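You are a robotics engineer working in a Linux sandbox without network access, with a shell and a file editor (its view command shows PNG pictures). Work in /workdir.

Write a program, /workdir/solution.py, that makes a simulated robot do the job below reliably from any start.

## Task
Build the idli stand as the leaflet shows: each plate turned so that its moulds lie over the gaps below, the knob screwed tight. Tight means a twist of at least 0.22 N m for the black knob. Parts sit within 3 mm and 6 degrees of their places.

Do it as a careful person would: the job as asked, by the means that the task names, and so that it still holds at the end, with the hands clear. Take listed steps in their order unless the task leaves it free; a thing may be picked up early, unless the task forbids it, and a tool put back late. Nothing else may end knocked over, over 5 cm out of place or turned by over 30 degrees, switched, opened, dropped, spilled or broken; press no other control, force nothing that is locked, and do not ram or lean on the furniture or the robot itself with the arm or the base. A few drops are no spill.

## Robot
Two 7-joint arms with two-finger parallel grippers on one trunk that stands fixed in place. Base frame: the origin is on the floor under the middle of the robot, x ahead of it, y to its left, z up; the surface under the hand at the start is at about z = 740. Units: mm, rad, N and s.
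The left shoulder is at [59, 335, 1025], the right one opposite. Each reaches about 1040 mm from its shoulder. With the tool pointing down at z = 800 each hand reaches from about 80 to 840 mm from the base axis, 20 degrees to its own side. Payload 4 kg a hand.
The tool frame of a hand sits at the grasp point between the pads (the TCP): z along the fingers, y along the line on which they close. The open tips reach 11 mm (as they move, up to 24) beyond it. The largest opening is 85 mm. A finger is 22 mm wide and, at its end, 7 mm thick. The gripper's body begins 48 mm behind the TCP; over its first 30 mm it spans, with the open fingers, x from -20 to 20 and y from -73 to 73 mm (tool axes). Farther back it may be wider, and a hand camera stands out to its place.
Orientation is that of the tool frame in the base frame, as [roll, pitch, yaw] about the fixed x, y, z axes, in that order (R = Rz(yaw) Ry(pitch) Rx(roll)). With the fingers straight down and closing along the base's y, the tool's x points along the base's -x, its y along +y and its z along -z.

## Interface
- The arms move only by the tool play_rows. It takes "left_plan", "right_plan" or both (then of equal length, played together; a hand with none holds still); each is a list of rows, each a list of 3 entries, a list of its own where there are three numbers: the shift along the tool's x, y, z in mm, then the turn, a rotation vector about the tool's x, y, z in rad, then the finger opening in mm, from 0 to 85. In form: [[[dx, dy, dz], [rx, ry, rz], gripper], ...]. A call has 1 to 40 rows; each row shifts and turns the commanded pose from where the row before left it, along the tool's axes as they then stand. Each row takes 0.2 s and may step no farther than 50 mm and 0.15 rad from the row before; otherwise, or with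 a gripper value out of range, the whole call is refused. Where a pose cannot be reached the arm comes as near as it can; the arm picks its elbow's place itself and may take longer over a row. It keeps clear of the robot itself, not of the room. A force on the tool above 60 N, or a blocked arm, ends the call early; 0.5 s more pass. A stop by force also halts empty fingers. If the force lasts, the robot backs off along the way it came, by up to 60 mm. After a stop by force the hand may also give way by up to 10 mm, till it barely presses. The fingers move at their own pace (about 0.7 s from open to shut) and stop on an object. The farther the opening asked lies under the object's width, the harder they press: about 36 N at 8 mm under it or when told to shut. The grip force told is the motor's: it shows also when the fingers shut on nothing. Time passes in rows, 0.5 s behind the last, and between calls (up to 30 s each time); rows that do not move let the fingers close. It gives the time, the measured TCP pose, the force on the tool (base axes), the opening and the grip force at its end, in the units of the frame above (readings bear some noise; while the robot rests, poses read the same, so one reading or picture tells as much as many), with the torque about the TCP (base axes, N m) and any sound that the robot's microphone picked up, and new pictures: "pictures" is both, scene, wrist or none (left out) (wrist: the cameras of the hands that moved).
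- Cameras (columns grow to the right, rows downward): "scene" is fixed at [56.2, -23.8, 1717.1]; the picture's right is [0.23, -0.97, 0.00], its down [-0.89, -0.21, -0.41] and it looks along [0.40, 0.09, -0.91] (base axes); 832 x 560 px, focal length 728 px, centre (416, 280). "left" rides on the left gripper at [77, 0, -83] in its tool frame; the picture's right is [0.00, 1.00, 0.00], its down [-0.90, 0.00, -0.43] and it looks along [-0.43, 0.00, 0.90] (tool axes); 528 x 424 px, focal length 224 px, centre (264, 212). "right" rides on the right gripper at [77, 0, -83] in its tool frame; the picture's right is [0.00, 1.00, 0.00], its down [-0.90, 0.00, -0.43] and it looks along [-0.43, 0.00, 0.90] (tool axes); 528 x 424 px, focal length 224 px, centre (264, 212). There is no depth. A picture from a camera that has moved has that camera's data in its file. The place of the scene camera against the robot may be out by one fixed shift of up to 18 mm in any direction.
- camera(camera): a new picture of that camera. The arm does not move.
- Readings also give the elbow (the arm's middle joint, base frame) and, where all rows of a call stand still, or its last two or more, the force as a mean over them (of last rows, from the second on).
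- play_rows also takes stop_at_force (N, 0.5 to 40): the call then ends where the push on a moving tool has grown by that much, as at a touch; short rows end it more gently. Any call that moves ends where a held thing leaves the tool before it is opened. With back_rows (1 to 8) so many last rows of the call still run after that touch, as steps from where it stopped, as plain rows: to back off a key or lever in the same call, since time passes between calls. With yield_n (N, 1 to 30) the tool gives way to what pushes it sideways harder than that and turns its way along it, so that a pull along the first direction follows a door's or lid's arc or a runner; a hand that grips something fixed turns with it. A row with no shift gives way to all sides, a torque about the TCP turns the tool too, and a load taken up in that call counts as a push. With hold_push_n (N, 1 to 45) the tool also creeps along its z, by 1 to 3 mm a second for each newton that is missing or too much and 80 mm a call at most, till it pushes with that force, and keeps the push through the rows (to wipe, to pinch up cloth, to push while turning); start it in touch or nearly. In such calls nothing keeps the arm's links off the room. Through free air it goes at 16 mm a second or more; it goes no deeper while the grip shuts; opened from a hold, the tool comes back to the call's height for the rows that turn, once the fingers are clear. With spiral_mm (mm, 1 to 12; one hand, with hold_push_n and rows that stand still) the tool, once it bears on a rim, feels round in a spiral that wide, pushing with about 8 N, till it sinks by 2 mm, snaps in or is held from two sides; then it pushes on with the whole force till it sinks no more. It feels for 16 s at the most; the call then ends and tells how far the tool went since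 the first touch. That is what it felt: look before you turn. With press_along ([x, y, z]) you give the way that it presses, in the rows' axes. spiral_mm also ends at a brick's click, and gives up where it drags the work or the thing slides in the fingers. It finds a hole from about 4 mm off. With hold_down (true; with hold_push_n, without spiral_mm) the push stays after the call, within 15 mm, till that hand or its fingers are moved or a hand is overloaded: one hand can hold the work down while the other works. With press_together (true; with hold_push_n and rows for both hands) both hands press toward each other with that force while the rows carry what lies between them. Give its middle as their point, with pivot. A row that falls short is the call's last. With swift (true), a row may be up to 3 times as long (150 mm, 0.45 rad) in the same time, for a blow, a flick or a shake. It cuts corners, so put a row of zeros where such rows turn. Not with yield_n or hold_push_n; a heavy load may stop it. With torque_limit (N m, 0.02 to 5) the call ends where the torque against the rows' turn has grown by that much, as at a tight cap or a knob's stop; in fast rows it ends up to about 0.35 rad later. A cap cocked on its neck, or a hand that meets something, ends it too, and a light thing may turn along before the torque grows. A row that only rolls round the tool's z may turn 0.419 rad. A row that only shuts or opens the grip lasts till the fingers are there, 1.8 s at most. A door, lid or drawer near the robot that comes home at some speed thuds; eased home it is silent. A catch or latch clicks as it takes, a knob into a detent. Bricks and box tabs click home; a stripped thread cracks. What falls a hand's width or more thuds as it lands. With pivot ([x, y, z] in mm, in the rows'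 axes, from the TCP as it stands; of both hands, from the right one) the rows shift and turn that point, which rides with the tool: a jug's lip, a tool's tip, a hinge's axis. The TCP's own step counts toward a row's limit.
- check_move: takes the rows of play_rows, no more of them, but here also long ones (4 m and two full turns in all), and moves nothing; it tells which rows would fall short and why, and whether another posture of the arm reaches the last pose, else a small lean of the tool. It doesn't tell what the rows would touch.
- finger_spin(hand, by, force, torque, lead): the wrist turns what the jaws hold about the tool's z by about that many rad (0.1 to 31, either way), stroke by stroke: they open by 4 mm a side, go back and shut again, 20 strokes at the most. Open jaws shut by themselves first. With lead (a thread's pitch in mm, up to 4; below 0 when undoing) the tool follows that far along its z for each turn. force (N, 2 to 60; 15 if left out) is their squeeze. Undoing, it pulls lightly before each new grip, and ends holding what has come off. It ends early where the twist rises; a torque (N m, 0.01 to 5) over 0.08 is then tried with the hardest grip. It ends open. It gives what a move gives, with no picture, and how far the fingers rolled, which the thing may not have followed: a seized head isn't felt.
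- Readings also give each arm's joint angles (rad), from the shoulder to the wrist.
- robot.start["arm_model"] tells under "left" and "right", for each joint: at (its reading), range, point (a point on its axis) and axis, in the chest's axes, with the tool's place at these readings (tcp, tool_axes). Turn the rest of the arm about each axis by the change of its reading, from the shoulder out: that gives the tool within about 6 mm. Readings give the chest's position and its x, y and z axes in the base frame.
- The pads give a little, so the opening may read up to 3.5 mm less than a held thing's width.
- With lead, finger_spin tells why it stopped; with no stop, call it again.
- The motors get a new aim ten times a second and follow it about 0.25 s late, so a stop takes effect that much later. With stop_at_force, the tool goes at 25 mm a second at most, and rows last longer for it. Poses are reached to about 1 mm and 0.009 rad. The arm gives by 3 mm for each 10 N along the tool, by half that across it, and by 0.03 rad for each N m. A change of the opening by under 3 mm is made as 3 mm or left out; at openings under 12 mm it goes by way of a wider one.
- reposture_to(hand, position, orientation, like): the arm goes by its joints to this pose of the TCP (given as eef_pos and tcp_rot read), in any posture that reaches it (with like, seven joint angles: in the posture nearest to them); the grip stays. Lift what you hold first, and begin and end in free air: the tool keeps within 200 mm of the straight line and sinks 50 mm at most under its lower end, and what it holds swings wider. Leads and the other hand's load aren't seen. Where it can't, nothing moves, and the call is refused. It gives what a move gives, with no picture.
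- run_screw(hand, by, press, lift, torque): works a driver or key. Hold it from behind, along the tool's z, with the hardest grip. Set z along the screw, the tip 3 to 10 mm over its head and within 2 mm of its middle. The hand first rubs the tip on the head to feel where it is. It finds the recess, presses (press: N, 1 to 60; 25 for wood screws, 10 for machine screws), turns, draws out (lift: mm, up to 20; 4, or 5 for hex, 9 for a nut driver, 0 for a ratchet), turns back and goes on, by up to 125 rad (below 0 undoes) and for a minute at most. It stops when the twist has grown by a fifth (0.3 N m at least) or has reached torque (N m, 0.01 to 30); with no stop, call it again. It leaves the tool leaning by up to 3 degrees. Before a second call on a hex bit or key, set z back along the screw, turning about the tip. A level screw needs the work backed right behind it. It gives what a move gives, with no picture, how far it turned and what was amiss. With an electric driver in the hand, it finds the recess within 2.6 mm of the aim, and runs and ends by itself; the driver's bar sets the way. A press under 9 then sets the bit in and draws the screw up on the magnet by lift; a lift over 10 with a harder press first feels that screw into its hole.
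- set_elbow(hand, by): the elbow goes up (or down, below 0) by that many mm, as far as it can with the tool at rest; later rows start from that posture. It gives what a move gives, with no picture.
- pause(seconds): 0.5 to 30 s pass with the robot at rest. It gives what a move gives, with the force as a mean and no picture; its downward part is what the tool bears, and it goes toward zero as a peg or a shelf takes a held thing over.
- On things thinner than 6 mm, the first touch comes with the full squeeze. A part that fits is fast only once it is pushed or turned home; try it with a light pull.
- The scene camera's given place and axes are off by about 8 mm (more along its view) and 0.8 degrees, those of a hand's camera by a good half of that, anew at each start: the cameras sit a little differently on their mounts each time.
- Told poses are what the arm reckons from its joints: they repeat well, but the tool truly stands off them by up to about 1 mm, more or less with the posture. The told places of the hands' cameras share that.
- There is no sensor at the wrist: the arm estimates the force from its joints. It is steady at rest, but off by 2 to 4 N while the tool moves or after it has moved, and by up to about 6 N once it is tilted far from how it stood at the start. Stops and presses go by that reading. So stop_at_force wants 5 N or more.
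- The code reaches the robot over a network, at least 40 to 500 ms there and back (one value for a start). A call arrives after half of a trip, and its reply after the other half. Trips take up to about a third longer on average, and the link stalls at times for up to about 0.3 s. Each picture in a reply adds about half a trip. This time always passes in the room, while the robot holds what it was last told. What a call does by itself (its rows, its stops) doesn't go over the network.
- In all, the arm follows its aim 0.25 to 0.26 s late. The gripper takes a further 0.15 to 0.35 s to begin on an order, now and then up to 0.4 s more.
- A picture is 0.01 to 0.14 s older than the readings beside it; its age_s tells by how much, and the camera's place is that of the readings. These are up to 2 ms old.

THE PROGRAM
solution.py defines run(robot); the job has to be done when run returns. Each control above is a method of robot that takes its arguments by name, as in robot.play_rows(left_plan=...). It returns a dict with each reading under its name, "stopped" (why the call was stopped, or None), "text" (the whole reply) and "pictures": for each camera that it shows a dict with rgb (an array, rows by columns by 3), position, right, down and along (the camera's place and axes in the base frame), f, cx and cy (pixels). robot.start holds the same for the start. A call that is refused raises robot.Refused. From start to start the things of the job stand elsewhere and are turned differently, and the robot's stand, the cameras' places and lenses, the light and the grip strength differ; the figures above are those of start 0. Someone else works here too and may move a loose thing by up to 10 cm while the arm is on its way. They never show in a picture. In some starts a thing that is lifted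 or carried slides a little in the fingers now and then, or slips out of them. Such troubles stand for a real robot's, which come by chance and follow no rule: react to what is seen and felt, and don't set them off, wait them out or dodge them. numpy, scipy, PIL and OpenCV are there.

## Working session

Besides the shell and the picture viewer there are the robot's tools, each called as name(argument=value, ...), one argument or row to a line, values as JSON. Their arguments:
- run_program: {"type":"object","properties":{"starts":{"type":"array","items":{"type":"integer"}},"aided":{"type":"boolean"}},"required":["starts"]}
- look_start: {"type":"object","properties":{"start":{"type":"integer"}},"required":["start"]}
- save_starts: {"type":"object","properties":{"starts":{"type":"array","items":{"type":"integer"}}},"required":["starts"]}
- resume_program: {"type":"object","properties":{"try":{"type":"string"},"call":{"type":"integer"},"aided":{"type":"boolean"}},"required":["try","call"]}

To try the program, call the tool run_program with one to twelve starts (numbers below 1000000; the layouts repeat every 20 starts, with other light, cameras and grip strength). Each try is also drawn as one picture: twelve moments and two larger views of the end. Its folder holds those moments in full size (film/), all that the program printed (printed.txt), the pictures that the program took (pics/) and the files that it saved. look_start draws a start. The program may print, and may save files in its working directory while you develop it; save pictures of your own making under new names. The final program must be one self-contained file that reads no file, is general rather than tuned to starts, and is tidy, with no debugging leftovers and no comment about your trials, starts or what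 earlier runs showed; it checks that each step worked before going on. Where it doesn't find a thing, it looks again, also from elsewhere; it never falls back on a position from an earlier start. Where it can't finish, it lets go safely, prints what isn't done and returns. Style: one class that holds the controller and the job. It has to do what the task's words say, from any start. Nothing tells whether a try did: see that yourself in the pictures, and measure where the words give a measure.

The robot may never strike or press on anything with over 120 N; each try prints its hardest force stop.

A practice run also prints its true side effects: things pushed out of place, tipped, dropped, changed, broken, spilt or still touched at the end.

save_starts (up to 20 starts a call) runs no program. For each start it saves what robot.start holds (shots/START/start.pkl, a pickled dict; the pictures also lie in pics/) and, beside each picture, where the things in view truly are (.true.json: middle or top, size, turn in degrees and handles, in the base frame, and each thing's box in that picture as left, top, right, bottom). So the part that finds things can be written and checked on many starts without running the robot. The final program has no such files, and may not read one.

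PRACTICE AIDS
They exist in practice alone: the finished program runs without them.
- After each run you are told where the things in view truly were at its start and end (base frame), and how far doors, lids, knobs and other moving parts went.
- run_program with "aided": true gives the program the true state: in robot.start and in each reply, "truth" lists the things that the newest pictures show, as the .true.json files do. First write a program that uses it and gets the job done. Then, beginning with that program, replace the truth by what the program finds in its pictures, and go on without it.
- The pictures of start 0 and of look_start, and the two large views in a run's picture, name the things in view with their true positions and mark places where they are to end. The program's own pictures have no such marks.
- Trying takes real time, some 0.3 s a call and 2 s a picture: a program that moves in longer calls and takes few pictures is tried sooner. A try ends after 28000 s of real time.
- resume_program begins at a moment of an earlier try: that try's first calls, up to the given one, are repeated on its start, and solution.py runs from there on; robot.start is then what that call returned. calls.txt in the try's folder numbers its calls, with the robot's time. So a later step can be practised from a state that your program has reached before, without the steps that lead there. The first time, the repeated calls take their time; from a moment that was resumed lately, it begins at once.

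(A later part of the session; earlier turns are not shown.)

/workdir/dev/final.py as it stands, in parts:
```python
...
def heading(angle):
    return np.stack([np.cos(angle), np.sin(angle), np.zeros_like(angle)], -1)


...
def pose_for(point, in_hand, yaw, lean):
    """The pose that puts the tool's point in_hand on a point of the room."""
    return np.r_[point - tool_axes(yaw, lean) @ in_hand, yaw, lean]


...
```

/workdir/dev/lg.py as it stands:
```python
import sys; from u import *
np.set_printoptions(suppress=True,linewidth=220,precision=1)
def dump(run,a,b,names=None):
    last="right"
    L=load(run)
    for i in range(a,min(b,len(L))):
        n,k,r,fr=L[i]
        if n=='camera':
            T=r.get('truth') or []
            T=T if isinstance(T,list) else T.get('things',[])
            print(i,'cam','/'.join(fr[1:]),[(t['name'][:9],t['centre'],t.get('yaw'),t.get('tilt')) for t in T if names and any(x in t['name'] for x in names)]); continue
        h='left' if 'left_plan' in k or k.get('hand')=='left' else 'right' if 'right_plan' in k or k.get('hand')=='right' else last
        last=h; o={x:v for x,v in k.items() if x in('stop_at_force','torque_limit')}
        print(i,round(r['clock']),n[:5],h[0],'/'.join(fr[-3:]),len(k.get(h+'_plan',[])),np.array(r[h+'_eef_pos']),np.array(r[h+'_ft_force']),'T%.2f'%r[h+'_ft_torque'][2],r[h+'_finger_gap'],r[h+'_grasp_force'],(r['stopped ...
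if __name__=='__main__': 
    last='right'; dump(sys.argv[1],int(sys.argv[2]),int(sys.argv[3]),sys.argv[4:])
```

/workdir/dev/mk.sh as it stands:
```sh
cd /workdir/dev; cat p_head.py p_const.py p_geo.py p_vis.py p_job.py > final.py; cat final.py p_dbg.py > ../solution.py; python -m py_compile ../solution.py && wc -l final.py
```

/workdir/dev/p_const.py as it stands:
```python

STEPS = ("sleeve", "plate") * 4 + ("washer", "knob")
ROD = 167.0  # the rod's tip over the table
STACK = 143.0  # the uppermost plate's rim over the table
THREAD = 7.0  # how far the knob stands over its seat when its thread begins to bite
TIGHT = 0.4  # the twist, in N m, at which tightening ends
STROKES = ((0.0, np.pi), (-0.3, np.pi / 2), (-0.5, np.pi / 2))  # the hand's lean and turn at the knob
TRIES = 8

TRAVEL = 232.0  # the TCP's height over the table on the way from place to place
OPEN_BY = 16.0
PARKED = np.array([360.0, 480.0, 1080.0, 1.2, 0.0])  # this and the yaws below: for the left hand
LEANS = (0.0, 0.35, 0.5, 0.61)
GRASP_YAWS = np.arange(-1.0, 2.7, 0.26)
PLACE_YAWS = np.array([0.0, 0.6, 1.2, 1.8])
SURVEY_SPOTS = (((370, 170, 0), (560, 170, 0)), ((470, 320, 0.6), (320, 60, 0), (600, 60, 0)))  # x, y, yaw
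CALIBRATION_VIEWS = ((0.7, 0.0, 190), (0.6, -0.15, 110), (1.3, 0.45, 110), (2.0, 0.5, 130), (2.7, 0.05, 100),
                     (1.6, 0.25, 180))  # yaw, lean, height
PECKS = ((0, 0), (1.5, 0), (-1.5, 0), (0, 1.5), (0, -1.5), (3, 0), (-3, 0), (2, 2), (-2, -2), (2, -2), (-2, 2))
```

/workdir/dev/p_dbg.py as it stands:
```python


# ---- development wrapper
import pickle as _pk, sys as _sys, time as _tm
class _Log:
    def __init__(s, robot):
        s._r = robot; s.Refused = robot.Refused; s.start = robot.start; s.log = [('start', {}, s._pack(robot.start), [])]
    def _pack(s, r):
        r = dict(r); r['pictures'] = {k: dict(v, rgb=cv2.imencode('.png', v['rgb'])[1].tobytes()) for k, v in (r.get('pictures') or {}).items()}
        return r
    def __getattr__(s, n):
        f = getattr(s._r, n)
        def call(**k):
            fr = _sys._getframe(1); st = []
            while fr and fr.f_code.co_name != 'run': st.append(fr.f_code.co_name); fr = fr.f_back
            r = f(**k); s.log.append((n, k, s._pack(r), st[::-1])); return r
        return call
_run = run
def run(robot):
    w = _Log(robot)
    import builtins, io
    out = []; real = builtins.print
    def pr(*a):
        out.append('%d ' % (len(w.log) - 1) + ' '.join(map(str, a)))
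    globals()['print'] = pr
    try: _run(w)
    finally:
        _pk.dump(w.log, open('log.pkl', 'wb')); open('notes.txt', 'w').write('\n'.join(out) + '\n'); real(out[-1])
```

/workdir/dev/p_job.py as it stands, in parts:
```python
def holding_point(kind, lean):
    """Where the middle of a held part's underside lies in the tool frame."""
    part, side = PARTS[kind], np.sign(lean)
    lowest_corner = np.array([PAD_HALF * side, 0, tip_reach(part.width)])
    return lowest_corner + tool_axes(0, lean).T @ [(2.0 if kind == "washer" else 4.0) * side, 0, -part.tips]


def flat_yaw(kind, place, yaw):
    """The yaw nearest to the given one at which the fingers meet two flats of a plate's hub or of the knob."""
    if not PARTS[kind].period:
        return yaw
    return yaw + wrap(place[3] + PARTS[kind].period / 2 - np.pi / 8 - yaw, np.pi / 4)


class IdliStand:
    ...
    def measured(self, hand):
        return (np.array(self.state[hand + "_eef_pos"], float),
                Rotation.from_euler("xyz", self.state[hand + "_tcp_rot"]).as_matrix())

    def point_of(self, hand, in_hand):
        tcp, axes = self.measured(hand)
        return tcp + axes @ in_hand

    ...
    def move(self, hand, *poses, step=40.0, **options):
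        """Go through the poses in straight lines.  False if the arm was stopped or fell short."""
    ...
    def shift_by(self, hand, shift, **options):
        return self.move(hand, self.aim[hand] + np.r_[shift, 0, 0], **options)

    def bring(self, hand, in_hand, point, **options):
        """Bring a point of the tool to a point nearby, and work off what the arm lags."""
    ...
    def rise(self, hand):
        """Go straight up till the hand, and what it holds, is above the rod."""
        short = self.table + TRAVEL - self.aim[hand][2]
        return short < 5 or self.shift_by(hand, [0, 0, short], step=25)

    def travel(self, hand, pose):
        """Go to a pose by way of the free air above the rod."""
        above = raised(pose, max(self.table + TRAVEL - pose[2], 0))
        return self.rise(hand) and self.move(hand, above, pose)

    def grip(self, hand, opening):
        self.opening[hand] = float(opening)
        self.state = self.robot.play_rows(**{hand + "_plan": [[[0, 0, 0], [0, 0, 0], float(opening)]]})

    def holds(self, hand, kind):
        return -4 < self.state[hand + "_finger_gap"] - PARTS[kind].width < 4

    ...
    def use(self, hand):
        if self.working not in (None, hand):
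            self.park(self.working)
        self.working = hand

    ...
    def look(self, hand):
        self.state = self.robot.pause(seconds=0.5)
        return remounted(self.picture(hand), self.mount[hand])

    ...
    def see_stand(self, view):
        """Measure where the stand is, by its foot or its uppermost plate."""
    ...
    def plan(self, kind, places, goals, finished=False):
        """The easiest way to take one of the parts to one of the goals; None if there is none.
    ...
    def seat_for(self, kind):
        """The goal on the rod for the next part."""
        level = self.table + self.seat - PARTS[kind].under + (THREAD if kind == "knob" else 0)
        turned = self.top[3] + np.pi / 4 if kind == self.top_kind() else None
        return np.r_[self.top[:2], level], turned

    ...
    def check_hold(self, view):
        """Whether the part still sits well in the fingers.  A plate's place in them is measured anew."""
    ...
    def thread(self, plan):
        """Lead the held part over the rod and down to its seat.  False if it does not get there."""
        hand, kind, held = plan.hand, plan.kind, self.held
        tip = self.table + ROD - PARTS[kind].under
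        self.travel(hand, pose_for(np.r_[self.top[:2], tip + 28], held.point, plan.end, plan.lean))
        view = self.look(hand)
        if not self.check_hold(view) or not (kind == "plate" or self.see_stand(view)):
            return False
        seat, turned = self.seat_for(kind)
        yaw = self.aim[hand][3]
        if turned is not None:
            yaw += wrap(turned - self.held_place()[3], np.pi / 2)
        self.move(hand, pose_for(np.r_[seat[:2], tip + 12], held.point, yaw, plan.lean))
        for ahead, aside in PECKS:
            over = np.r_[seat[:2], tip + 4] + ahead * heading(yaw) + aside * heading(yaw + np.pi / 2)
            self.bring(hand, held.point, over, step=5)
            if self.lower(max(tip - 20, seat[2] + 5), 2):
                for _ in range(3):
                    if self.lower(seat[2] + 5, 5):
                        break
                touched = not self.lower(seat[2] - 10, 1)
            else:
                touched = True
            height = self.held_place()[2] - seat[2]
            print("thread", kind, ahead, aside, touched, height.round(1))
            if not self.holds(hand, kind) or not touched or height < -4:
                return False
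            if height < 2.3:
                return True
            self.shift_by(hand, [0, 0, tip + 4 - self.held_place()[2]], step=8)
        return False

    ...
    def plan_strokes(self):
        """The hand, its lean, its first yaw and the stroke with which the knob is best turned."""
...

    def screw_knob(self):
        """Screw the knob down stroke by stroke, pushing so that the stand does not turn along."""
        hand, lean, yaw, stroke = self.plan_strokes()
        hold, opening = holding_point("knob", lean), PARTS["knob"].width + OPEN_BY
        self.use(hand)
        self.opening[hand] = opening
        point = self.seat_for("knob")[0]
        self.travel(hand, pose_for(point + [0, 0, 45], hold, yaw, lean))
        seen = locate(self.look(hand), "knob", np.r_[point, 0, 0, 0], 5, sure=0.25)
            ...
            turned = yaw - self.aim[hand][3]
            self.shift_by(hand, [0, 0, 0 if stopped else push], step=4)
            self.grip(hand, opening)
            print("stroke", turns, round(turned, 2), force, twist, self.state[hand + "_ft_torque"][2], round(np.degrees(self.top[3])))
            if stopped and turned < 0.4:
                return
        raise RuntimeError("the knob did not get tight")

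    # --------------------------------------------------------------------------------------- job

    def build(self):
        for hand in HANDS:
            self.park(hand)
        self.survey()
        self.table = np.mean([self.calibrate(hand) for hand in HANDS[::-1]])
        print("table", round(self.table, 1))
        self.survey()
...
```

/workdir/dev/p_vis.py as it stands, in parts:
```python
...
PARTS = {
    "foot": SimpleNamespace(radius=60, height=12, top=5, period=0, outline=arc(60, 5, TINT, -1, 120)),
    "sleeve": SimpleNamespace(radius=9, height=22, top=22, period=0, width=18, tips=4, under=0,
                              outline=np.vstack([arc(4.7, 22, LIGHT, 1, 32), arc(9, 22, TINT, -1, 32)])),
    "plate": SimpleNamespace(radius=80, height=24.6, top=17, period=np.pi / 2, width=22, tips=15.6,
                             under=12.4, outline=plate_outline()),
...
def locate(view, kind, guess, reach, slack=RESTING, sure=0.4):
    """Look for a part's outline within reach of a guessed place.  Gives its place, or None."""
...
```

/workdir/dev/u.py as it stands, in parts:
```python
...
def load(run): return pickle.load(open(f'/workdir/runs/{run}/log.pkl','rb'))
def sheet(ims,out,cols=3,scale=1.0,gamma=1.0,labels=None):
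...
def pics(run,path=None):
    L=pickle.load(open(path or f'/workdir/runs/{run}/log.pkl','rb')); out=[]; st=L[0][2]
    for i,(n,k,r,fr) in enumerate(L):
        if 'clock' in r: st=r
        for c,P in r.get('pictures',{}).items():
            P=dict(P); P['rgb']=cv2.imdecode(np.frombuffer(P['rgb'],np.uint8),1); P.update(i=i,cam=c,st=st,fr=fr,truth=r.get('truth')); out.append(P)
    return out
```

View /workdir/runs/011_start1/film.png

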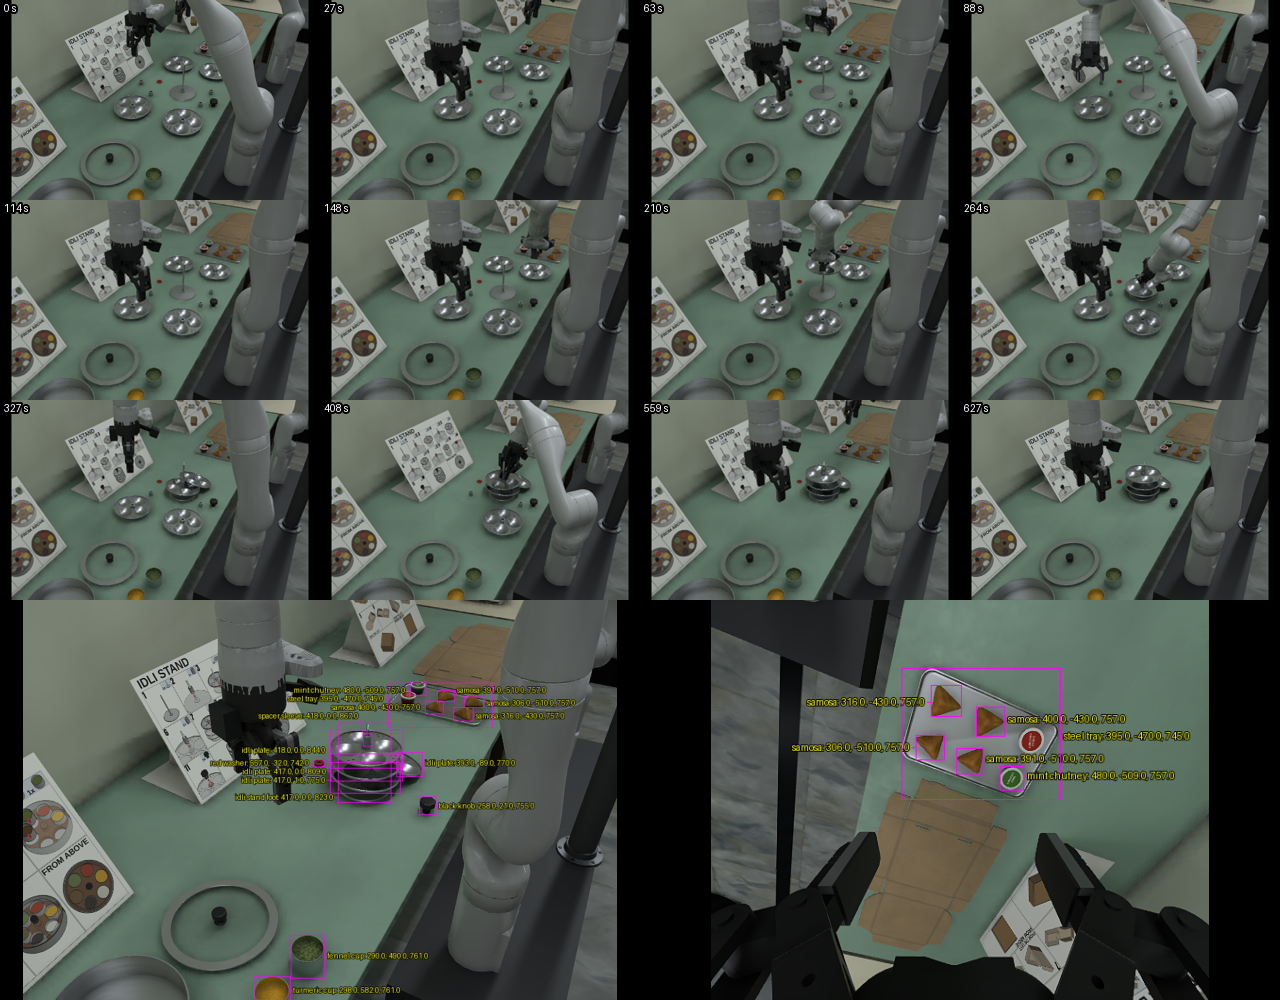

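```bash
cd /workdir/dev; head -14 ../runs/011_start1/notes.txt | tr '\n' '|'; echo; cat > tr.py <<'E'
# trace how the true places of the job's things changed
import sys; from u import *
L=load(sys.argv[1]); seen=[]
for i,(n,k,r,fr) in enumerate(L):
    T=[t for t in (r.get('truth') or []) if any(x in t['name'] for x in sys.argv[2:])]
    for t in T:
        c=np.array(t['centre']); key=(t['name'],c,t['tilt'])
        if not any(s[0]==t['name'] and np.abs(s[1]-c).max()<4 and abs(s[2]-t['tilt'])<4 for s in seen):
            seen.append(key)
            if i>20: print(i,'/'.join(fr[1:4]),t['name'][-6:],c.astype(int),t['yaw'],t['tilt'])
E
python tr.py 011_start1 plate | head -40
```

```text
59 table 741.0|74 plan sleeve right [299. -56.] 0.61 -1.34 -0.6 0.07|91 hold sleeve [ 0.76 -0.14  0.    0.53  0.    0.  ]|96 thread sleeve 0 0 True -1.0|98 plan plate right [ 541. -216.] 0.61 -1.39 -1.2 0.02|120 hold plate [ 0.46 -0.79 -0.03  0.   -0.   -0.01]|126 thread plate 0 0 True -0.8|130 turned None|130 plan sleeve right [624.  30.] 0.61 -0.56 -0.6 0.04|147 hold sleeve [ 0.3  -0.79  0.   -0.52  0.    0.  ]|153 thread sleeve 0 0 True -0.7|155 plan plate right [ 345. -238.] 0.5 -1.51 -1.2 0.13|175 hold plate None|210 plan plate left [559. 210.] 0.5 1.03 1.16 0.07|
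117 add/thread/travel  plate [ 541 -217  944] 123.0 0
118 add/thread/travel  plate [419  -2 936] 134.0 0
121 add/thread/move  plate [418  -1 920] 134.0 0
122 add/thread/bring  plate [418  -1 911] 134.0 0
124 add/thread/lower  plate [417  -1 888] 134.0 0
125 add/thread/lower  plate [417  -1 780] 134.0 0
126 add/thread/lower  plate [418  -1 774] 134.0 0
172 add/thread/travel  plate [ 345 -239  939] 161.0 1
173 add/thread/travel  plate [393 -90 770] 175.0 20
173 add/thread/travel  plate [418   0 775] 136.0 7
229 add/thread/travel  plate [556 209 943] 82.0 0
238 add/thread/lower  plate [417   1 814] 89.0 0
239 add/thread/lower  plate [418   1 810] 89.0 0
267 add/thread/lower  plate [417   1 810] 89.0 4
287 add/thread/travel  plate [327 192 944] 107.0 0
294 add/thread/lower  plate [418   0 848] 133.0 0
295 add/thread/lower  plate [418   1 844] 133.0 0
```

```bash
cd /workdir/dev; python lg.py 011_start1 167 180; python - <<'E'
from u import *
L=load('011_start1'); 
for i in (172,173): print([l for l in L[i][2]['text'].split('\n') if not l.startswith(('left_','right_','chest'))][:6], [(k,v) for k,v in L[173][2].items() if k not in ('text','truth','pictures') and not k.startswith(('left_','right_','chest'))])
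P=[p for p in pics('011_start1') if 168<p['i']<200]
sheet([p['rgb'] for p in P][:6],'o.png',3,1,0.7,[p['i'] for p in P])
E
```

```text
167 285 pause r add/pick/look 0 [ 344.  -233.3  782.5] [-0.5 -2.2 -1. ] T0.26 38.1 0.1 
168 cam add/pick/look/picture []
169 288 play_ r add/pick/grip 1 [ 344.  -233.3  782.5] [-0.4 -2.4 -1. ] T0.33 20.5 31.7 
170 289 pause r add/pick/look 0 [ 344.  -233.3  782.5] [-0.8 -2.4 -1. ] T0.37 20.5 31.1 
171 cam add/pick/look/picture []
172 292 play_ r rise/shift_by/move 8 [ 344.5 -232.7  973.1] [ 0.1 -1.7 -2.2] T0.09 20.5 32.1 
173 294 play_ r thread/travel/move 8 [402.8 -37.5 971.6] [-0.6 -1.1 -0.7] T0.26 0.0 26.8 stopped in row 6 (right hand): the held thing left
174 296 pause r add/thread/look 0 [402.8 -37.5 971.6] [-0.6 -0.5 -0.3] T0.22 0.0 26.2 
175 cam add/thread/look/picture []
176 298 play_ r put_down/let_go/grip 1 [402.8 -37.5 971.7] [-0.7 -0.4 -0.2] T0.23 38.1 0.0 
177 301 play_ r survey/travel/move 12 [ 369.4 -169.5 1051.1] [ 0.6 -0.9 -2.7] T0.13 85.1 0.1 
178 302 pause r add/survey/look 0 [ 369.5 -169.4 1050.9] [ 0.7 -0.9 -2.6] T0.14 85.1 0.0 
179 cam add/survey/look/picture []
['clock: 292.1', "right joints allow a turn about the tool's z of: [5.76, -2.443]"] [('stopped', 'stopped in row 6 (right hand): the held thing left the tool; the commanded pose is now the measured one'), ('clock', 294.2), ("right joints allow a turn about the tool's z of", [5.061, -2.443]), ('heard', 'thud'), ('stopped in row 6 (right hand)', 'the held thing left the tool; the commanded pose is now the measured one')]
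['clock: 294.2', "right joints allow a turn about the tool's z of: [5.061, -2.443]", 'heard: thud', 'stopped in row 6 (right hand): the held thing left the tool; the commanded pose is now the measured one'] [('stopped', 'stopped in row 6 (right hand): the held thing left the tool; the commanded pose is now the measured one'), ('clock', 294.2), ("right joints allow a turn about the tool's z of", [5.061, -2.443]), ('heard', 'thud'), ('stopped in row 6 (right hand)', 'the held thing left the tool; the commanded pose is now the measured one')]
```

View /workdir/dev/o.png

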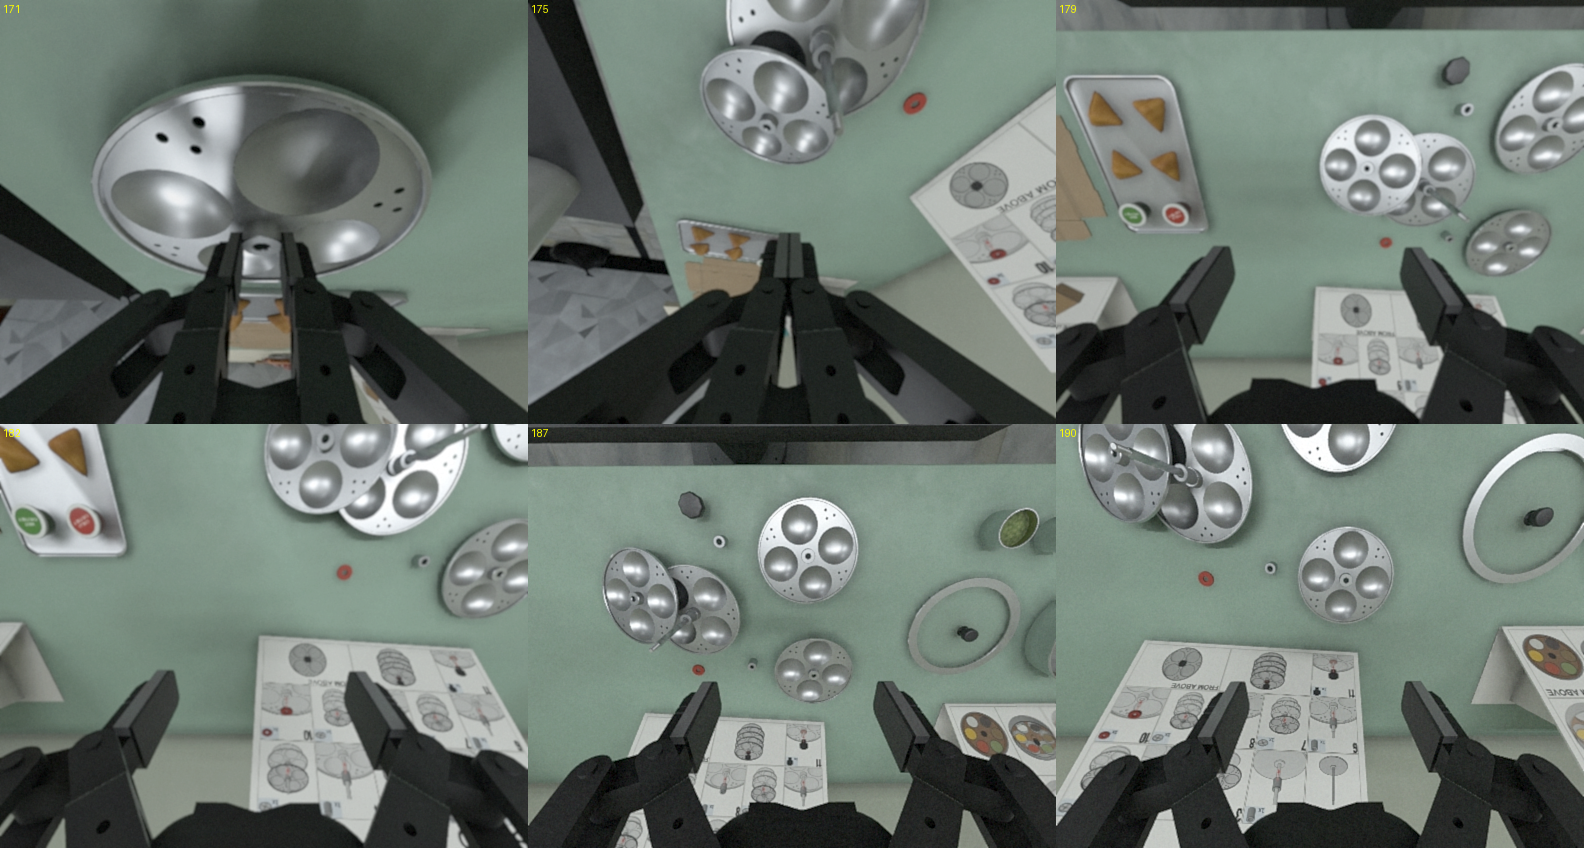

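```bash
cd /workdir/dev; cat > sl.py <<'E'
# in-hand slides: true place of the held part against the tool, call by call
import sys; from u import *
np.set_printoptions(suppress=True,linewidth=220,precision=1)
NAMES=('spacer sleeve','idli plate','red washer','black knob')
for run in sys.argv[1:]:
    L=load(run); held=None; n_carry=0
    for i,(n,k,r,fr) in enumerate(L):
        if 'clock' not in r or n=='start': continue
        h='left' if 'left_plan' in k else 'right' if 'right_plan' in k else None
        if h is None: continue
        p=np.array(r[h+'_eef_pos']); R=Rot.from_euler('xyz',r[h+'_tcp_rot']).as_matrix()
        T=[t for t in r.get('truth') or [] if t['name'] in NAMES]
        if fr[-2:]==['pick','grip'] and k[h+'_plan'][0][2]==0 and T:
            t=min(T,key=lambda t:np.linalg.norm(np.array(t['centre'])-p)); held=(t['name'],R.T@(t['centre']-p),t['tilt'],r['clock']); n_carry+=1; continue
        if held and k[h+'_plan'][0][2]>0: held=None
        if held:
            C=[t for t in T if t['name']==held[0]]
            if not C: continue
            t=min(C,key=lambda t:np.linalg.norm(R.T@(t['centre']-p)-held[1])); q=R.T@(t['centre']-p); d=R@(q-held[1])
            if np.linalg.norm(d)>2.2 or abs(t['tilt']-held[2])>2:
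                print(run,i,'carry',n_carry,'/'.join(fr[2:4]),held[0][-6:],'dt%.0f'%(r['clock']-held[3]),d,'tilt',t['tilt'],'gap',r[h+'_finger_gap'],r[h+'_grasp_force'],r.get('heard',''))
                held=(held[0],q,t['tilt'],held[3]) if np.linalg.norm(d)<30 else None
E
python sl.py 010_start0 011_start{1,2,3,4,5,11}; for s in 2 3 4 11; do echo $s; python tr.py 011_start$s foot; done
```

```text
011_start1 172 carry 4 thread/travel  plate dt4 [ 0.6  0.4 -4.6] tilt 1 gap 20.5 32.1 
011_start1 173 carry 4 thread/travel  plate dt6 [  13.2   43.5 -162.5] tilt 7 gap 0.0 26.8 thud
011_start3 344 carry 10 thread/travel k knob dt3 [ 0.6 -0.6 -0.9] tilt 6 gap 32.6 22.1 
2
397 screw_knob/move d foot [503 -41 823] 87.0 0
429 screw_knob/shift_by/move d foot [501 -37 823] 88.0 0
447 screw_knob/shift_by/move d foot [498 -33 823] 88.0 0
465 screw_knob/shift_by/move d foot [496 -29 824] 90.0 0
485 screw_knob/shift_by/move d foot [495 -25 823] 91.0 0
504 screw_knob/move d foot [497 -21 823] 87.0 0
524 screw_knob/move d foot [502 -22 823] 53.0 0
3
375 screw_knob/move d foot [471  99 823] 84.0 0
416 screw_knob/move d foot [472 103 823] 83.0 0
445 screw_knob/move d foot [473 109 823] 81.0 0
462 screw_knob/grip d foot [473 113 823] 79.0 0
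484 screw_knob/move d foot [473 119 823] 79.0 0
4
383 screw_knob/move d foot [446  16 823] 84.0 0
422 screw_knob/move d foot [450  14 823] 83.0 0
451 screw_knob/move d foot [454  13 823] 81.0 0
479 screw_knob/move d foot [458  11 823] 81.0 0
488 screw_knob/move d foot [464  11 823] 66.0 0
11
416 screw_knob/move d foot [664  -6 823] 173.0 0
466 screw_knob/move d foot [668  -7 823] 170.0 0
```

```bash
cd /workdir/dev; python lg.py 011_start3 404 432 knob foot | cut -c1-170; python lg.py 011_start11 486 499 knob | cut -c1-250;  python lg.py 011_start2 495 527 knob | cut -c1-150
```

```text
404 580 play_ r screw_knob/shift_by/move 4 [473.2 100.9 935.8] [-2.  -7.1 16.5] T0.05 33.7 21.7 
405 585 play_ r build/screw_knob/move 26 [472.2 101.5 935.1] [-5.6 -5.6 13.8] T0.07 33.7 21.9 
406 586 play_ r screw_knob/shift_by/move 3 [472.3 101.5 935.1] [-3.3 -1.8 -0.6] T0.06 33.7 22.0 
407 588 play_ r build/screw_knob/grip 1 [473.2 102.  935. ] [-2.7 -0.4  0.2] T0.00 50.0 0.2 
408 593 play_ r build/screw_knob/move 26 [472.9 102.  934.5] [ 0.3 -1.5 -2.2] T0.08 50.0 0.1 
409 594 pause r build/screw_knob/look 0 [472.9 102.2 934.9] [ 0.2 -1.6 -2.1] T0.08 50.0 0.1 
410 cam screw_knob/look/picture [('idli stan', [472.0, 102.0, 823.0], 83.0, 0), ('black kno', [472.0, 102.0, 913.0], 172.0, 0)]
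411 595 play_ r bring/shift_by/move 1 [472.2 103.3 935. ] [-0.3 -1.7 -1.3] T0.07 50.0 0.2 
412 596 play_ r bring/shift_by/move 1 [473.3 103.9 933.5] [-1.2 -2.1 -0.8] T0.11 50.0 0.1 
413 597 play_ r bring/shift_by/move 1 [472.8 102.1 935. ] [-0.6 -1.9 -1.1] T0.07 50.0 0.0 
414 599 play_ r build/screw_knob/grip 1 [472.9 101.8 934.9] [-0.3 -3.2 -0.7] T0.07 33.7 21.9 
415 600 play_ r screw_knob/shift_by/move 4 [472.9 101.9 934.9] [-2.2 -7.7 13.9] T0.10 33.7 22.0 
416 606 play_ r build/screw_knob/move 26 [473.2 102.6 934.5] [-3.3 -5.1 12.8] T-0.02 33.7 21.5 
417 607 play_ r screw_knob/shift_by/move 3 [473.3 102.6 934.5] [-0.4 -1.3 -1.2] T-0.04 33.7 21.7 
418 608 play_ r build/screw_knob/grip 1 [473.3 102.7 934.5] [-0.5 -0.5 -1.5] T-0.04 50.0 0.0 
419 614 play_ r build/screw_knob/move 26 [472.3 102.9 934.5] [-0.3 -0.2  0.6] T0.08 50.0 0.1 
420 615 pause r build/screw_knob/look 0 [472.6 102.8 934.4] [-0.3 -0.3  0.6] T0.08 50.0 0.1 
421 cam screw_knob/look/picture [('idli stan', [472.0, 103.0, 823.0], 83.0, 0), ('black kno', [472.0, 103.0, 912.0], -8.0, 0)]
422 616 play_ r bring/shift_by/move 1 [473.2 104.1 934.6] [-0.3 -0.5  0.8] T0.10 50.0 0.1 
423 617 play_ r bring/shift_by/move 1 [473.1 104.1 933.2] [ 0.8 -1.1  1.4] T0.14 50.0 0.1 
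424 618 play_ r bring/shift_by/move 1 [473.2 104.1 934.1] [-0.2 -1.7  1.5] T0.07 50.0 0.1 
425 619 play_ r build/screw_knob/grip 1 [473.8 103.3 934.5] [ 1.2 -3.4  0.7] T-0.01 33.7 21.8 
426 620 play_ r screw_knob/shift_by/move 4 [473.8 103.2 934.4] [-1.  -6.6 15.3] T-0.01 33.7 22.3 
427 626 play_ r build/screw_knob/move 26 [472.8 104.6 933.8] [-5.9 -3.6 13.6] T0.02 33.7 21.9 
428 628 play_ r screw_knob/shift_by/move 3 [472.9 104.5 933.8] [-3.6  1.2  0.1] T0.02 33.7 21.9 
429 629 play_ r build/screw_knob/grip 1 [473.2 103.2 934. ] [-1.7  0.  -0.7] T-0.05 50.0 0.1 
430 635 play_ r build/screw_knob/move 26 [473.4 103.1 934.3] [-0.1 -1.3 -0.5] T0.04 50.0 0.0 
431 636 pause r build/screw_knob/look 0 [473.2 103.4 934.5] [-0.1 -1.3 -0.5] T0.05 50.0 0.0 
486 764 play_ l build/screw_knob/move 26 [667.2  -3.9 937.1] [-3.   2.1 11. ] T0.18 33.5 34.7 
487 765 play_ l screw_knob/shift_by/move 3 [667.2  -4.  937.2] [ 1.1 -0.8  1.5] T0.18 33.5 34.2 
488 766 play_ l build/screw_knob/grip 1 [666.9  -3.9 936.9] [0.3 0.7 0.4] T0.10 50.4 0.1 
489 770 play_ l build/screw_knob/move 13 [660.6 -21.4 936.2] [-0.5  2.4 -0.4] T-0.09 50.4 0.1 
490 771 pause l build/screw_knob/look 0 [660.6 -21.6 935.8] [-0.5  2.6 -0.8] T-0.10 50.4 0.0 
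491 cam screw_knob/look/picture [('black kno', [671.0, -7.0, 912.0], -99.0, 0)]
492 772 play_ l bring/shift_by/move 1 [665.9 -10.7 936.7] [-2.7  2.6 -2.1] T-0.16 50.4 0.1 
493 774 play_ l build/screw_knob/grip 1 [665.9 -10.8 936.8] [-2.6  2.7 -2.3] T-0.19 33.5 35.1 
494 775 play_ l screw_knob/shift_by/move 4 [665.9 -10.8 936.8] [-6.   4.5 10.1] T-0.18 33.5 34.5 
495 777 play_ l build/screw_knob/move 26 [665.4 -10.1 936.8] [-1.   1.5 -2.2] T0.12 33.5 34.8 stopped in row 4 (left hand): the torque grew by t
496 778 play_ l screw_knob/shift_by/move 1 [665.4 -10.1 936.8] [-1.3  1.8 -2.2] T0.13 33.5 34.9 
497 779 play_ l build/screw_knob/grip 1 [665.7 -10.4 936.3] [-0.1  0.8 -2.7] T0.15 50.4 0.1 
498 780 play_ l rise/shift_by/move 2 [665.7 -10.5 972.9] [-1.9  1.6 -2.1] T-0.13 50.4 0.0 
495 827 play_ l build/screw_knob/move 26 [496.5 -26.2 930.5] [-0.4  0.1 12.9] T0.20 33.5 25.1 
496 828 play_ l screw_knob/shift_by/move 3 [495.1 -24.1 930.5] [ 1.2 -1.2  1.7] T0.13 33.5 25.4 
497 830 play_ l build/screw_knob/grip 1 [494.8 -24.  931. ] [-1.1  1.2  2.2] T0.07 49.9 0.0 
498 836 play_ l build/screw_knob/move 26 [494.5 -24.2 931.4] [0.  1.6 0.3] T0.03 49.9 0.1 
499 837 pause l build/screw_knob/look 0 [494.4 -24.  930.9] [0.1 1.5 0.4] T0.02 49.9 0.1 
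500 cam screw_knob/look/picture [('black kno', [494.0, -23.0, 909.0], 100.0, 0)]
501 838 play_ l bring/shift_by/move 1 [493.8 -21.9 930.9] [-0.6  1.2  1.3] T0.04 49.9 0.1 
502 840 play_ l build/screw_knob/grip 1 [493.4 -22.7 931.3] [-3.3 -0.9  1.4] T0.05 33.5 25.9 
503 842 play_ l screw_knob/shift_by/move 4 [493.4 -22.7 931.2] [-6.7  1.  16.3] T0.07 33.5 25.6 
504 844 play_ l build/screw_knob/move 26 [496.6 -20.8 930.7] [0.2 0.7 2.7] T0.11 33.5 26.1 stopped in row 6 (left hand): the torque grew by t
505 845 play_ l screw_knob/shift_by/move 1 [496.8 -21.  930.8] [-0.4  2.   2.6] T0.06 33.5 25.9 
506 847 play_ l build/screw_knob/grip 1 [497.4 -22.3 930.9] [0.1 0.8 1.3] T0.01 49.9 0.0 
507 848 play_ l build/screw_knob/move 5 [493.5 -22.6 930.2] [0.1 1.  1.7] T0.05 49.9 0.2 
508 850 pause l build/screw_knob/look 0 [493.6 -22.5 930.2] [0.1 0.9 1.8] T0.05 49.9 0.0 
509 cam screw_knob/look/picture [('black kno', [497.0, -22.0, 909.0], 65.0, 0)]
510 851 play_ l bring/shift_by/move 1 [496.4 -20.4 930.1] [-1.5  1.3  2.4] T0.07 49.9 0.1 
511 852 play_ l build/screw_knob/grip 1 [496.1 -21.2 930.2] [-1.9  1.6  3. ] T0.07 33.5 25.6 
512 854 play_ l screw_knob/shift_by/move 4 [496.1 -21.2 930.2] [-5.1  4.8 18.1] T0.04 33.5 25.6 
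513 856 play_ l build/screw_knob/move 26 [499.1 -20.7 929.6] [0.5 0.8 1.4] T0.05 33.5 25.5 stopped in row 5 (left hand): the torque grew by t
514 857 play_ l screw_knob/shift_by/move 1 [499.2 -20.7 929.6] [0.1 0.8 1.2] T0.14 33.5 25.5 
515 858 play_ l build/screw_knob/grip 1 [499.3 -20.7 929.6] [0.1 1.2 0.4] T0.13 49.9 0.0 
516 860 play_ l build/screw_knob/move 4 [496.2 -21.1 930. ] [-0.6  0.   2. ] T-0.03 49.9 0.0 
517 861 pause l build/screw_knob/look 0 [496.5 -21.2 929.7] [-0.5  0.1  2.3] T-0.02 49.9 0.0 
518 cam screw_knob/look/picture [('black kno', [500.0, -22.0, 909.0], 42.0, 0)]
519 862 play_ l bring/shift_by/move 1 [500.  -20.2 930.2] [-2.   0.5  2. ] T0.01 49.9 0.1 
520 864 play_ l bring/shift_by/move 1 [498.9 -21.6 928.7] [-1.2  0.2  1.8] T0.03 49.9 0.1 
521 864 play_ l bring/shift_by/move 1 [500.1 -21.  930. ] [-0.2  0.2  2. ] T0.01 49.9 0.1 
522 866 play_ l build/screw_knob/grip 1 [499.4 -21.8 930. ] [ 1.3 -2.5  3.9] T-0.01 33.5 26.1 
523 867 play_ l screw_knob/shift_by/move 4 [499.4 -21.7 929.9] [-1.8  0.6 17.6] T-0.01 33.5 25.9 
524 869 play_ l build/screw_knob/move 26 [501.6 -21.5 929.9] [-2.1  1.9  1.8] T0.05 33.2 25.4 stopped in row 3 (left hand): the torque grew by t
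525 870 play_ l screw_knob/shift_by/move 1 [501.6 -21.5 929.9] [-2.3  3.2  1.2] T0.08 33.2 26.3 
526 871 play_ l build/screw_knob/grip 1 [501.9 -22.5 929.4] [-1.7  1.2  3. ] T0.08 49.9 0.0 
```

```bash
cd /workdir/dev; python lg.py 011_start3 143 157 | cut -c1-130; python lg.py 011_start11 90 111 | cut -c1-130; python - <<'E'
from u import *
for run,ii,nm in (('011_start11',(92,93,94,96,99,104,107,108),('foot','sleeve')),('011_start3',(146,147,148,149,151),('foot','sleeve')),('011_start4',(347,348,349,352,357,359,361),('foot','knob'))):
  L=load(run)
  for i in ii: print(run,i,[(t['centre'],t['tilt']) for t in L[i][2]['truth'] if any(n in t['name'] for n in nm) and t['centre'][2]>800])
E
```

```text
143 210 pause r add/pick/look 0 [ 359.8 -480.1 1080.2] [-1.  -0.6 -1.3] T0.02 85.3 0.2 
144 cam add/pick/look/picture []
145 213 play_ l rise/shift_by/move 9 [364.4  34.  974. ] [ 0.8 -0.1  0.3] T0.01 17.7 22.0 
146 214 play_ l thread/travel/move 4 [470.3  86.6 965.5] [-0.9 -0.3 -0.5] T0.07 17.7 21.9 
147 215 pause l add/thread/look 0 [470.   86.1 965.8] [-0.7  0.1 -0.7] T0.06 17.7 21.9 
148 cam add/thread/look/picture []
149 216 play_ l add/thread/move 1 [469.9  85.7 949.5] [ 0.4  0.7 -0.2] T0.01 17.7 21.8 
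150 217 play_ l bring/shift_by/move 2 [469.1  85.3 941.9] [ 0.1  0.1 -0.3] T0.07 17.7 21.6 
151 221 play_ l lower/shift_by/move 13 [469.7  85.2 921.2] [ 1.8 -2.2 -0.4] T0.28 17.7 22.9 stopped in row 13 (left hand): the for
152 222 play_ l thread/shift_by/move 3 [469.7  84.7 941.5] [ 0.1 -1.5  0.3] T0.09 17.7 21.1 
153 223 play_ l bring/shift_by/move 1 [469.9  87.  941.6] [-0.6 -1.5 -0.5] T0.06 17.7 21.9 
154 226 play_ l lower/shift_by/move 13 [469.7  86.8 917.7] [ 0.9 -0.5 -0.1] T0.02 17.7 21.5 
155 230 play_ l lower/shift_by/move 20 [470.   87.4 821.1] [-0.5 -0.6 -0.1] T0.13 17.7 22.0 
156 233 play_ l lower/shift_by/move 15 [470.5  87.4 815.9] [-0.5  0.1  0.5] T-0.04 17.7 22.1 stopped in row 10 (left hand): the fo
90 131 pause r add/thread/look 0 [651.4  -2.4 965.7] [-0.5 -0.4 -0.5] T0.52 16.8 35.5 
91 cam add/thread/look/picture []
92 132 play_ r add/thread/move 1 [652.8  -1.1 949.8] [-0.4  0.2 -0.3] T0.29 16.8 34.1 
93 134 play_ r bring/shift_by/move 2 [654.1  -0.6 942. ] [-1.2  0.1  0.7] T0.54 16.8 34.8 
94 137 play_ r lower/shift_by/move 13 [653.8  -0.  923.1] [-0.9 -0.2  1.7] T0.46 16.8 34.8 stopped in row 13 (right hand): the for
95 139 play_ r thread/shift_by/move 3 [653.4   0.2 941.8] [-0.2  0.8 -1. ] T0.18 16.8 34.8 
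96 140 play_ r bring/shift_by/move 1 [654.7  -1.8 941.5] [-0.5  1.  -0.9] T0.28 16.8 34.9 
97 143 play_ r lower/shift_by/move 12 [655.   -2.3 922.6] [-1.7  0.7  0.1] T0.34 16.8 34.9 stopped in row 12 (right hand): the for
98 144 play_ r thread/shift_by/move 3 [655.   -2.6 942.1] [-0.3 -0.1 -0.6] T0.06 16.8 34.7 
99 145 play_ r bring/shift_by/move 1 [652.5   0.2 942.2] [ 0.5 -0.1 -0.5] T0.19 16.8 34.4 
100 149 play_ r lower/shift_by/move 13 [652.3  -0.1 923.2] [ 0.2 -0.4  1.2] T0.41 16.8 34.7 stopped in row 13 (right hand): the fo
101 151 play_ r thread/shift_by/move 3 [651.9  -0.2 941.5] [-0.3 -0.2 -0.9] T0.12 16.8 34.5 
102 152 play_ r bring/shift_by/move 1 [654.5  -0.3 941.6] [-0.5 -0.2 -0.6] T0.24 16.8 34.7 
103 152 play_ r bring/shift_by/move 1 [655.2   0.7 941.7] [-0.3 -0.1 -0.9] T0.20 16.8 34.5 
104 153 play_ r bring/shift_by/move 1 [654.6  -0.3 941.5] [-0.6  0.3 -0.5] T0.12 16.8 34.8 
105 157 play_ r lower/shift_by/move 12 [654.6  -0.2 923.2] [-0.6  0.6  0.2] T0.29 16.8 35.1 stopped in row 12 (right hand): the fo
106 158 play_ r thread/shift_by/move 3 [654.4   0.8 941.9] [-0.6 -0.8 -2.2] T0.19 16.8 34.4 
107 159 play_ r bring/shift_by/move 1 [652.7  -2.5 941.5] [-0.4  0.6 -0.7] T0.19 16.8 35.0 
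108 162 play_ r lower/shift_by/move 12 [653.3  -2.4 918.3] [ 0.7  0.3 -0.3] T0.41 16.8 34.2 
109 168 play_ r lower/shift_by/move 27 [652.6  -3.  786.2] [-0.4  1.1  0.1] T0.36 16.8 34.8 
110 171 play_ r lower/shift_by/move 14 [652.9  -2.8 783. ] [-1.2  0.7  0.8] T0.46 16.8 34.0 stopped in row 9 (right hand): the for
011_start11 92 [([660.0, -6.0, 823.0], 0), ([659.0, -5.0, 930.0], 0)]
011_start11 93 [([660.0, -6.0, 823.0], 0), ([661.0, -5.0, 922.0], 0)]
011_start11 94 [([660.0, -6.0, 823.0], 0), ([660.0, -4.0, 903.0], 0)]
011_start11 96 [([660.0, -6.0, 823.0], 0), ([661.0, -6.0, 921.0], 0)]
011_start11 99 [([660.0, -6.0, 823.0], 0), ([659.0, -4.0, 922.0], 0)]
011_start11 104 [([660.0, -6.0, 823.0], 0), ([661.0, -4.0, 921.0], 0)]
011_start11 107 [([660.0, -6.0, 823.0], 0), ([659.0, -7.0, 921.0], 0)]
011_start11 108 [([660.0, -6.0, 823.0], 0), ([660.0, -7.0, 898.0], 0)]
011_start3 146 [([473.0, 93.0, 823.0], 0), ([473.0, 93.0, 947.0], 0)]
011_start3 147 [([473.0, 93.0, 823.0], 0), ([473.0, 93.0, 947.0], 0)]
011_start3 148 [([473.0, 93.0, 823.0], 0), ([473.0, 93.0, 947.0], 0)]
011_start3 149 [([473.0, 93.0, 823.0], 0), ([473.0, 92.0, 931.0], 0)]
011_start3 151 [([473.0, 93.0, 823.0], 0), ([472.0, 92.0, 903.0], 0)]
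011_start4 347 [([440.0, 17.0, 823.0], 0), ([441.0, 16.0, 922.0], 0)]
011_start4 348 [([440.0, 17.0, 823.0], 0), ([441.0, 16.0, 922.0], 0)]
011_start4 349 [([440.0, 17.0, 823.0], 0), ([441.0, 16.0, 922.0], 1)]
011_start4 352 [([440.0, 17.0, 823.0], 0), ([442.0, 16.0, 922.0], 0)]
011_start4 357 [([440.0, 17.0, 823.0], 0), ([439.0, 15.0, 922.0], 0)]
011_start4 359 [([440.0, 17.0, 823.0], 0), ([440.0, 17.0, 927.0], 0)]
011_start4 361 [([440.0, 17.0, 823.0], 0), ([440.0, 17.0, 915.0], 0)]
```

```bash
cd /workdir/dev && python - <<'E'
s=open('p_const.py').read()
a=s.index('PECKS =')
s=s[:a]+'PECKS = 18  # places tried round the rod, in a spiral, where a part does not slide on\n'
s=s.replace("TIGHT = 0.4 ","FREE_TURNS = 4.5  # the knob runs at least so far before it meets its seat\nTIGHT = 0.4 ")
open('p_const.py','w').write(s)
s=open('p_vis.py').read()
s=s.replace("width=22, tips=15.6,","width=22, tips=14.0,")
open('p_vis.py','w').write(s)
s=open('p_job.py').read()
s=s.replace('''        for ahead, aside in PECKS:
            over = np.r_[seat[:2], tip + 4] + ahead * heading(yaw) + aside * heading(yaw + np.pi / 2)
''','''        for peck in range(PECKS):
            over = np.r_[seat[:2], tip + 4] + 0.8 * np.sqrt(peck) * heading(2.4 * peck)
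''').replace('print("thread", kind, ahead, aside,','print("thread", kind, peck,')
s=s.replace('''        self.travel(hand, pose_for(np.r_[self.top[:2], tip + 28], held.point, plan.end, plan.lean))
        view = self.look(hand)
''','''        if not self.rise(hand) or not self.check_hold(self.look(hand)):
            return False
        self.travel(hand, pose_for(np.r_[self.top[:2], tip + 28], held.point, plan.end, plan.lean))
        view = self.look(hand)
''')
a=s.index('    def screw_knob(self):'); b=s.index('    # --------------------------------------------------------------------------------------- job')
s=s[:a]+'''    def press(self, hand, depth):
        """Push down by the arm's give, and ease off what that pushes sideways."""
        before = np.array(self.state[hand + "_ft_force"])
        self.shift_by(hand, [0, 0, -depth], step=4)
        for _ in range(2):
            sideways = (self.state[hand + "_ft_force"] - before) * [1, 1, 0]
            if np.linalg.norm(sideways) > 3:
                self.shift_by(hand, 0.3 * sideways)

    def turn_knob(self, hand, hold, stroke, depth):
        """One stroke of the knob, pushing so that the stand does not turn along.  True if the twist ended it."""
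        self.grip(hand, 0)
        if not self.holds(hand, "knob"):
            raise RuntimeError("the knob is not on the rod")
        self.press(hand, depth)
        pressed = self.state[hand + "_ft_force"], self.state[hand + "_ft_torque"][2]
        axis, (yaw, lean) = self.aim[hand][:3] + self.aim_axes[hand] @ hold, self.aim[hand][3:]
        poses = [pose_for(axis, hold, yaw - turn, lean) for turn in np.linspace(0, stroke, int(stroke / 0.12) + 1)[1:]]
        self.move(hand, *poses, torque_limit=TIGHT)
        tight = "torque" in (self.state["stopped"] or "")
        print("stroke", round(yaw - self.aim[hand][3], 2), pressed, self.state[hand + "_ft_force"], self.state[hand + "_ft_torque"][2], self.top[:2].round(), round(np.degrees(self.top[3])))
        self.shift_by(hand, axis * [0, 0, 0] + self.measured(hand)[0] - self.aim[hand][:3], step=4)
        self.grip(hand, PARTS["knob"].width + OPEN_BY)
        return tight

    def screw_knob(self):
        """Screw the knob down till two strokes in a row are ended by its twist."""
        hand, lean, yaw, stroke = self.plan_strokes()
        hold, point = holding_point("knob", lean), self.seat_for("knob")[0]
        self.use(hand)
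        self.opening[hand] = PARTS["knob"].width + OPEN_BY
        self.travel(hand, pose_for(point + [0, 0, 45], hold, yaw, lean))
        seen = locate(self.look(hand), "knob", np.r_[point, 0, 0, 0], 5, sure=0.25)
        yaw = yaw if seen is None else flat_yaw("knob", seen, yaw)
        stops = 0
        for turns in np.arange(0, 10, stroke / (2 * np.pi)):
            point = np.r_[self.top[:2], self.table + self.seat + max(THREAD - turns, 0)]
            # The torque reading jumps when the wrist reverses, so it reverses before the grip.
            self.move(hand, pose_for(point, hold, yaw + 0.1, lean))
            self.move(hand, pose_for(point, hold, yaw, lean))
            self.see_stand(self.look(hand))
            self.bring(hand, hold, np.r_[self.top[:2], point[2]])
            near_seat = turns >= FREE_TURNS
            stops = stops + 1 if self.turn_knob(hand, hold, stroke, 11 if near_seat else 3) and near_seat else 0
            if stops == 2:
                return
        raise RuntimeError("the knob did not get tight")

'''+s[b:]
s=s.replace("axis * [0, 0, 0] + self.measured","self.measured")
open('p_job.py','w').write(s)
E
sh mk.sh
```

```text
953 final.py
```

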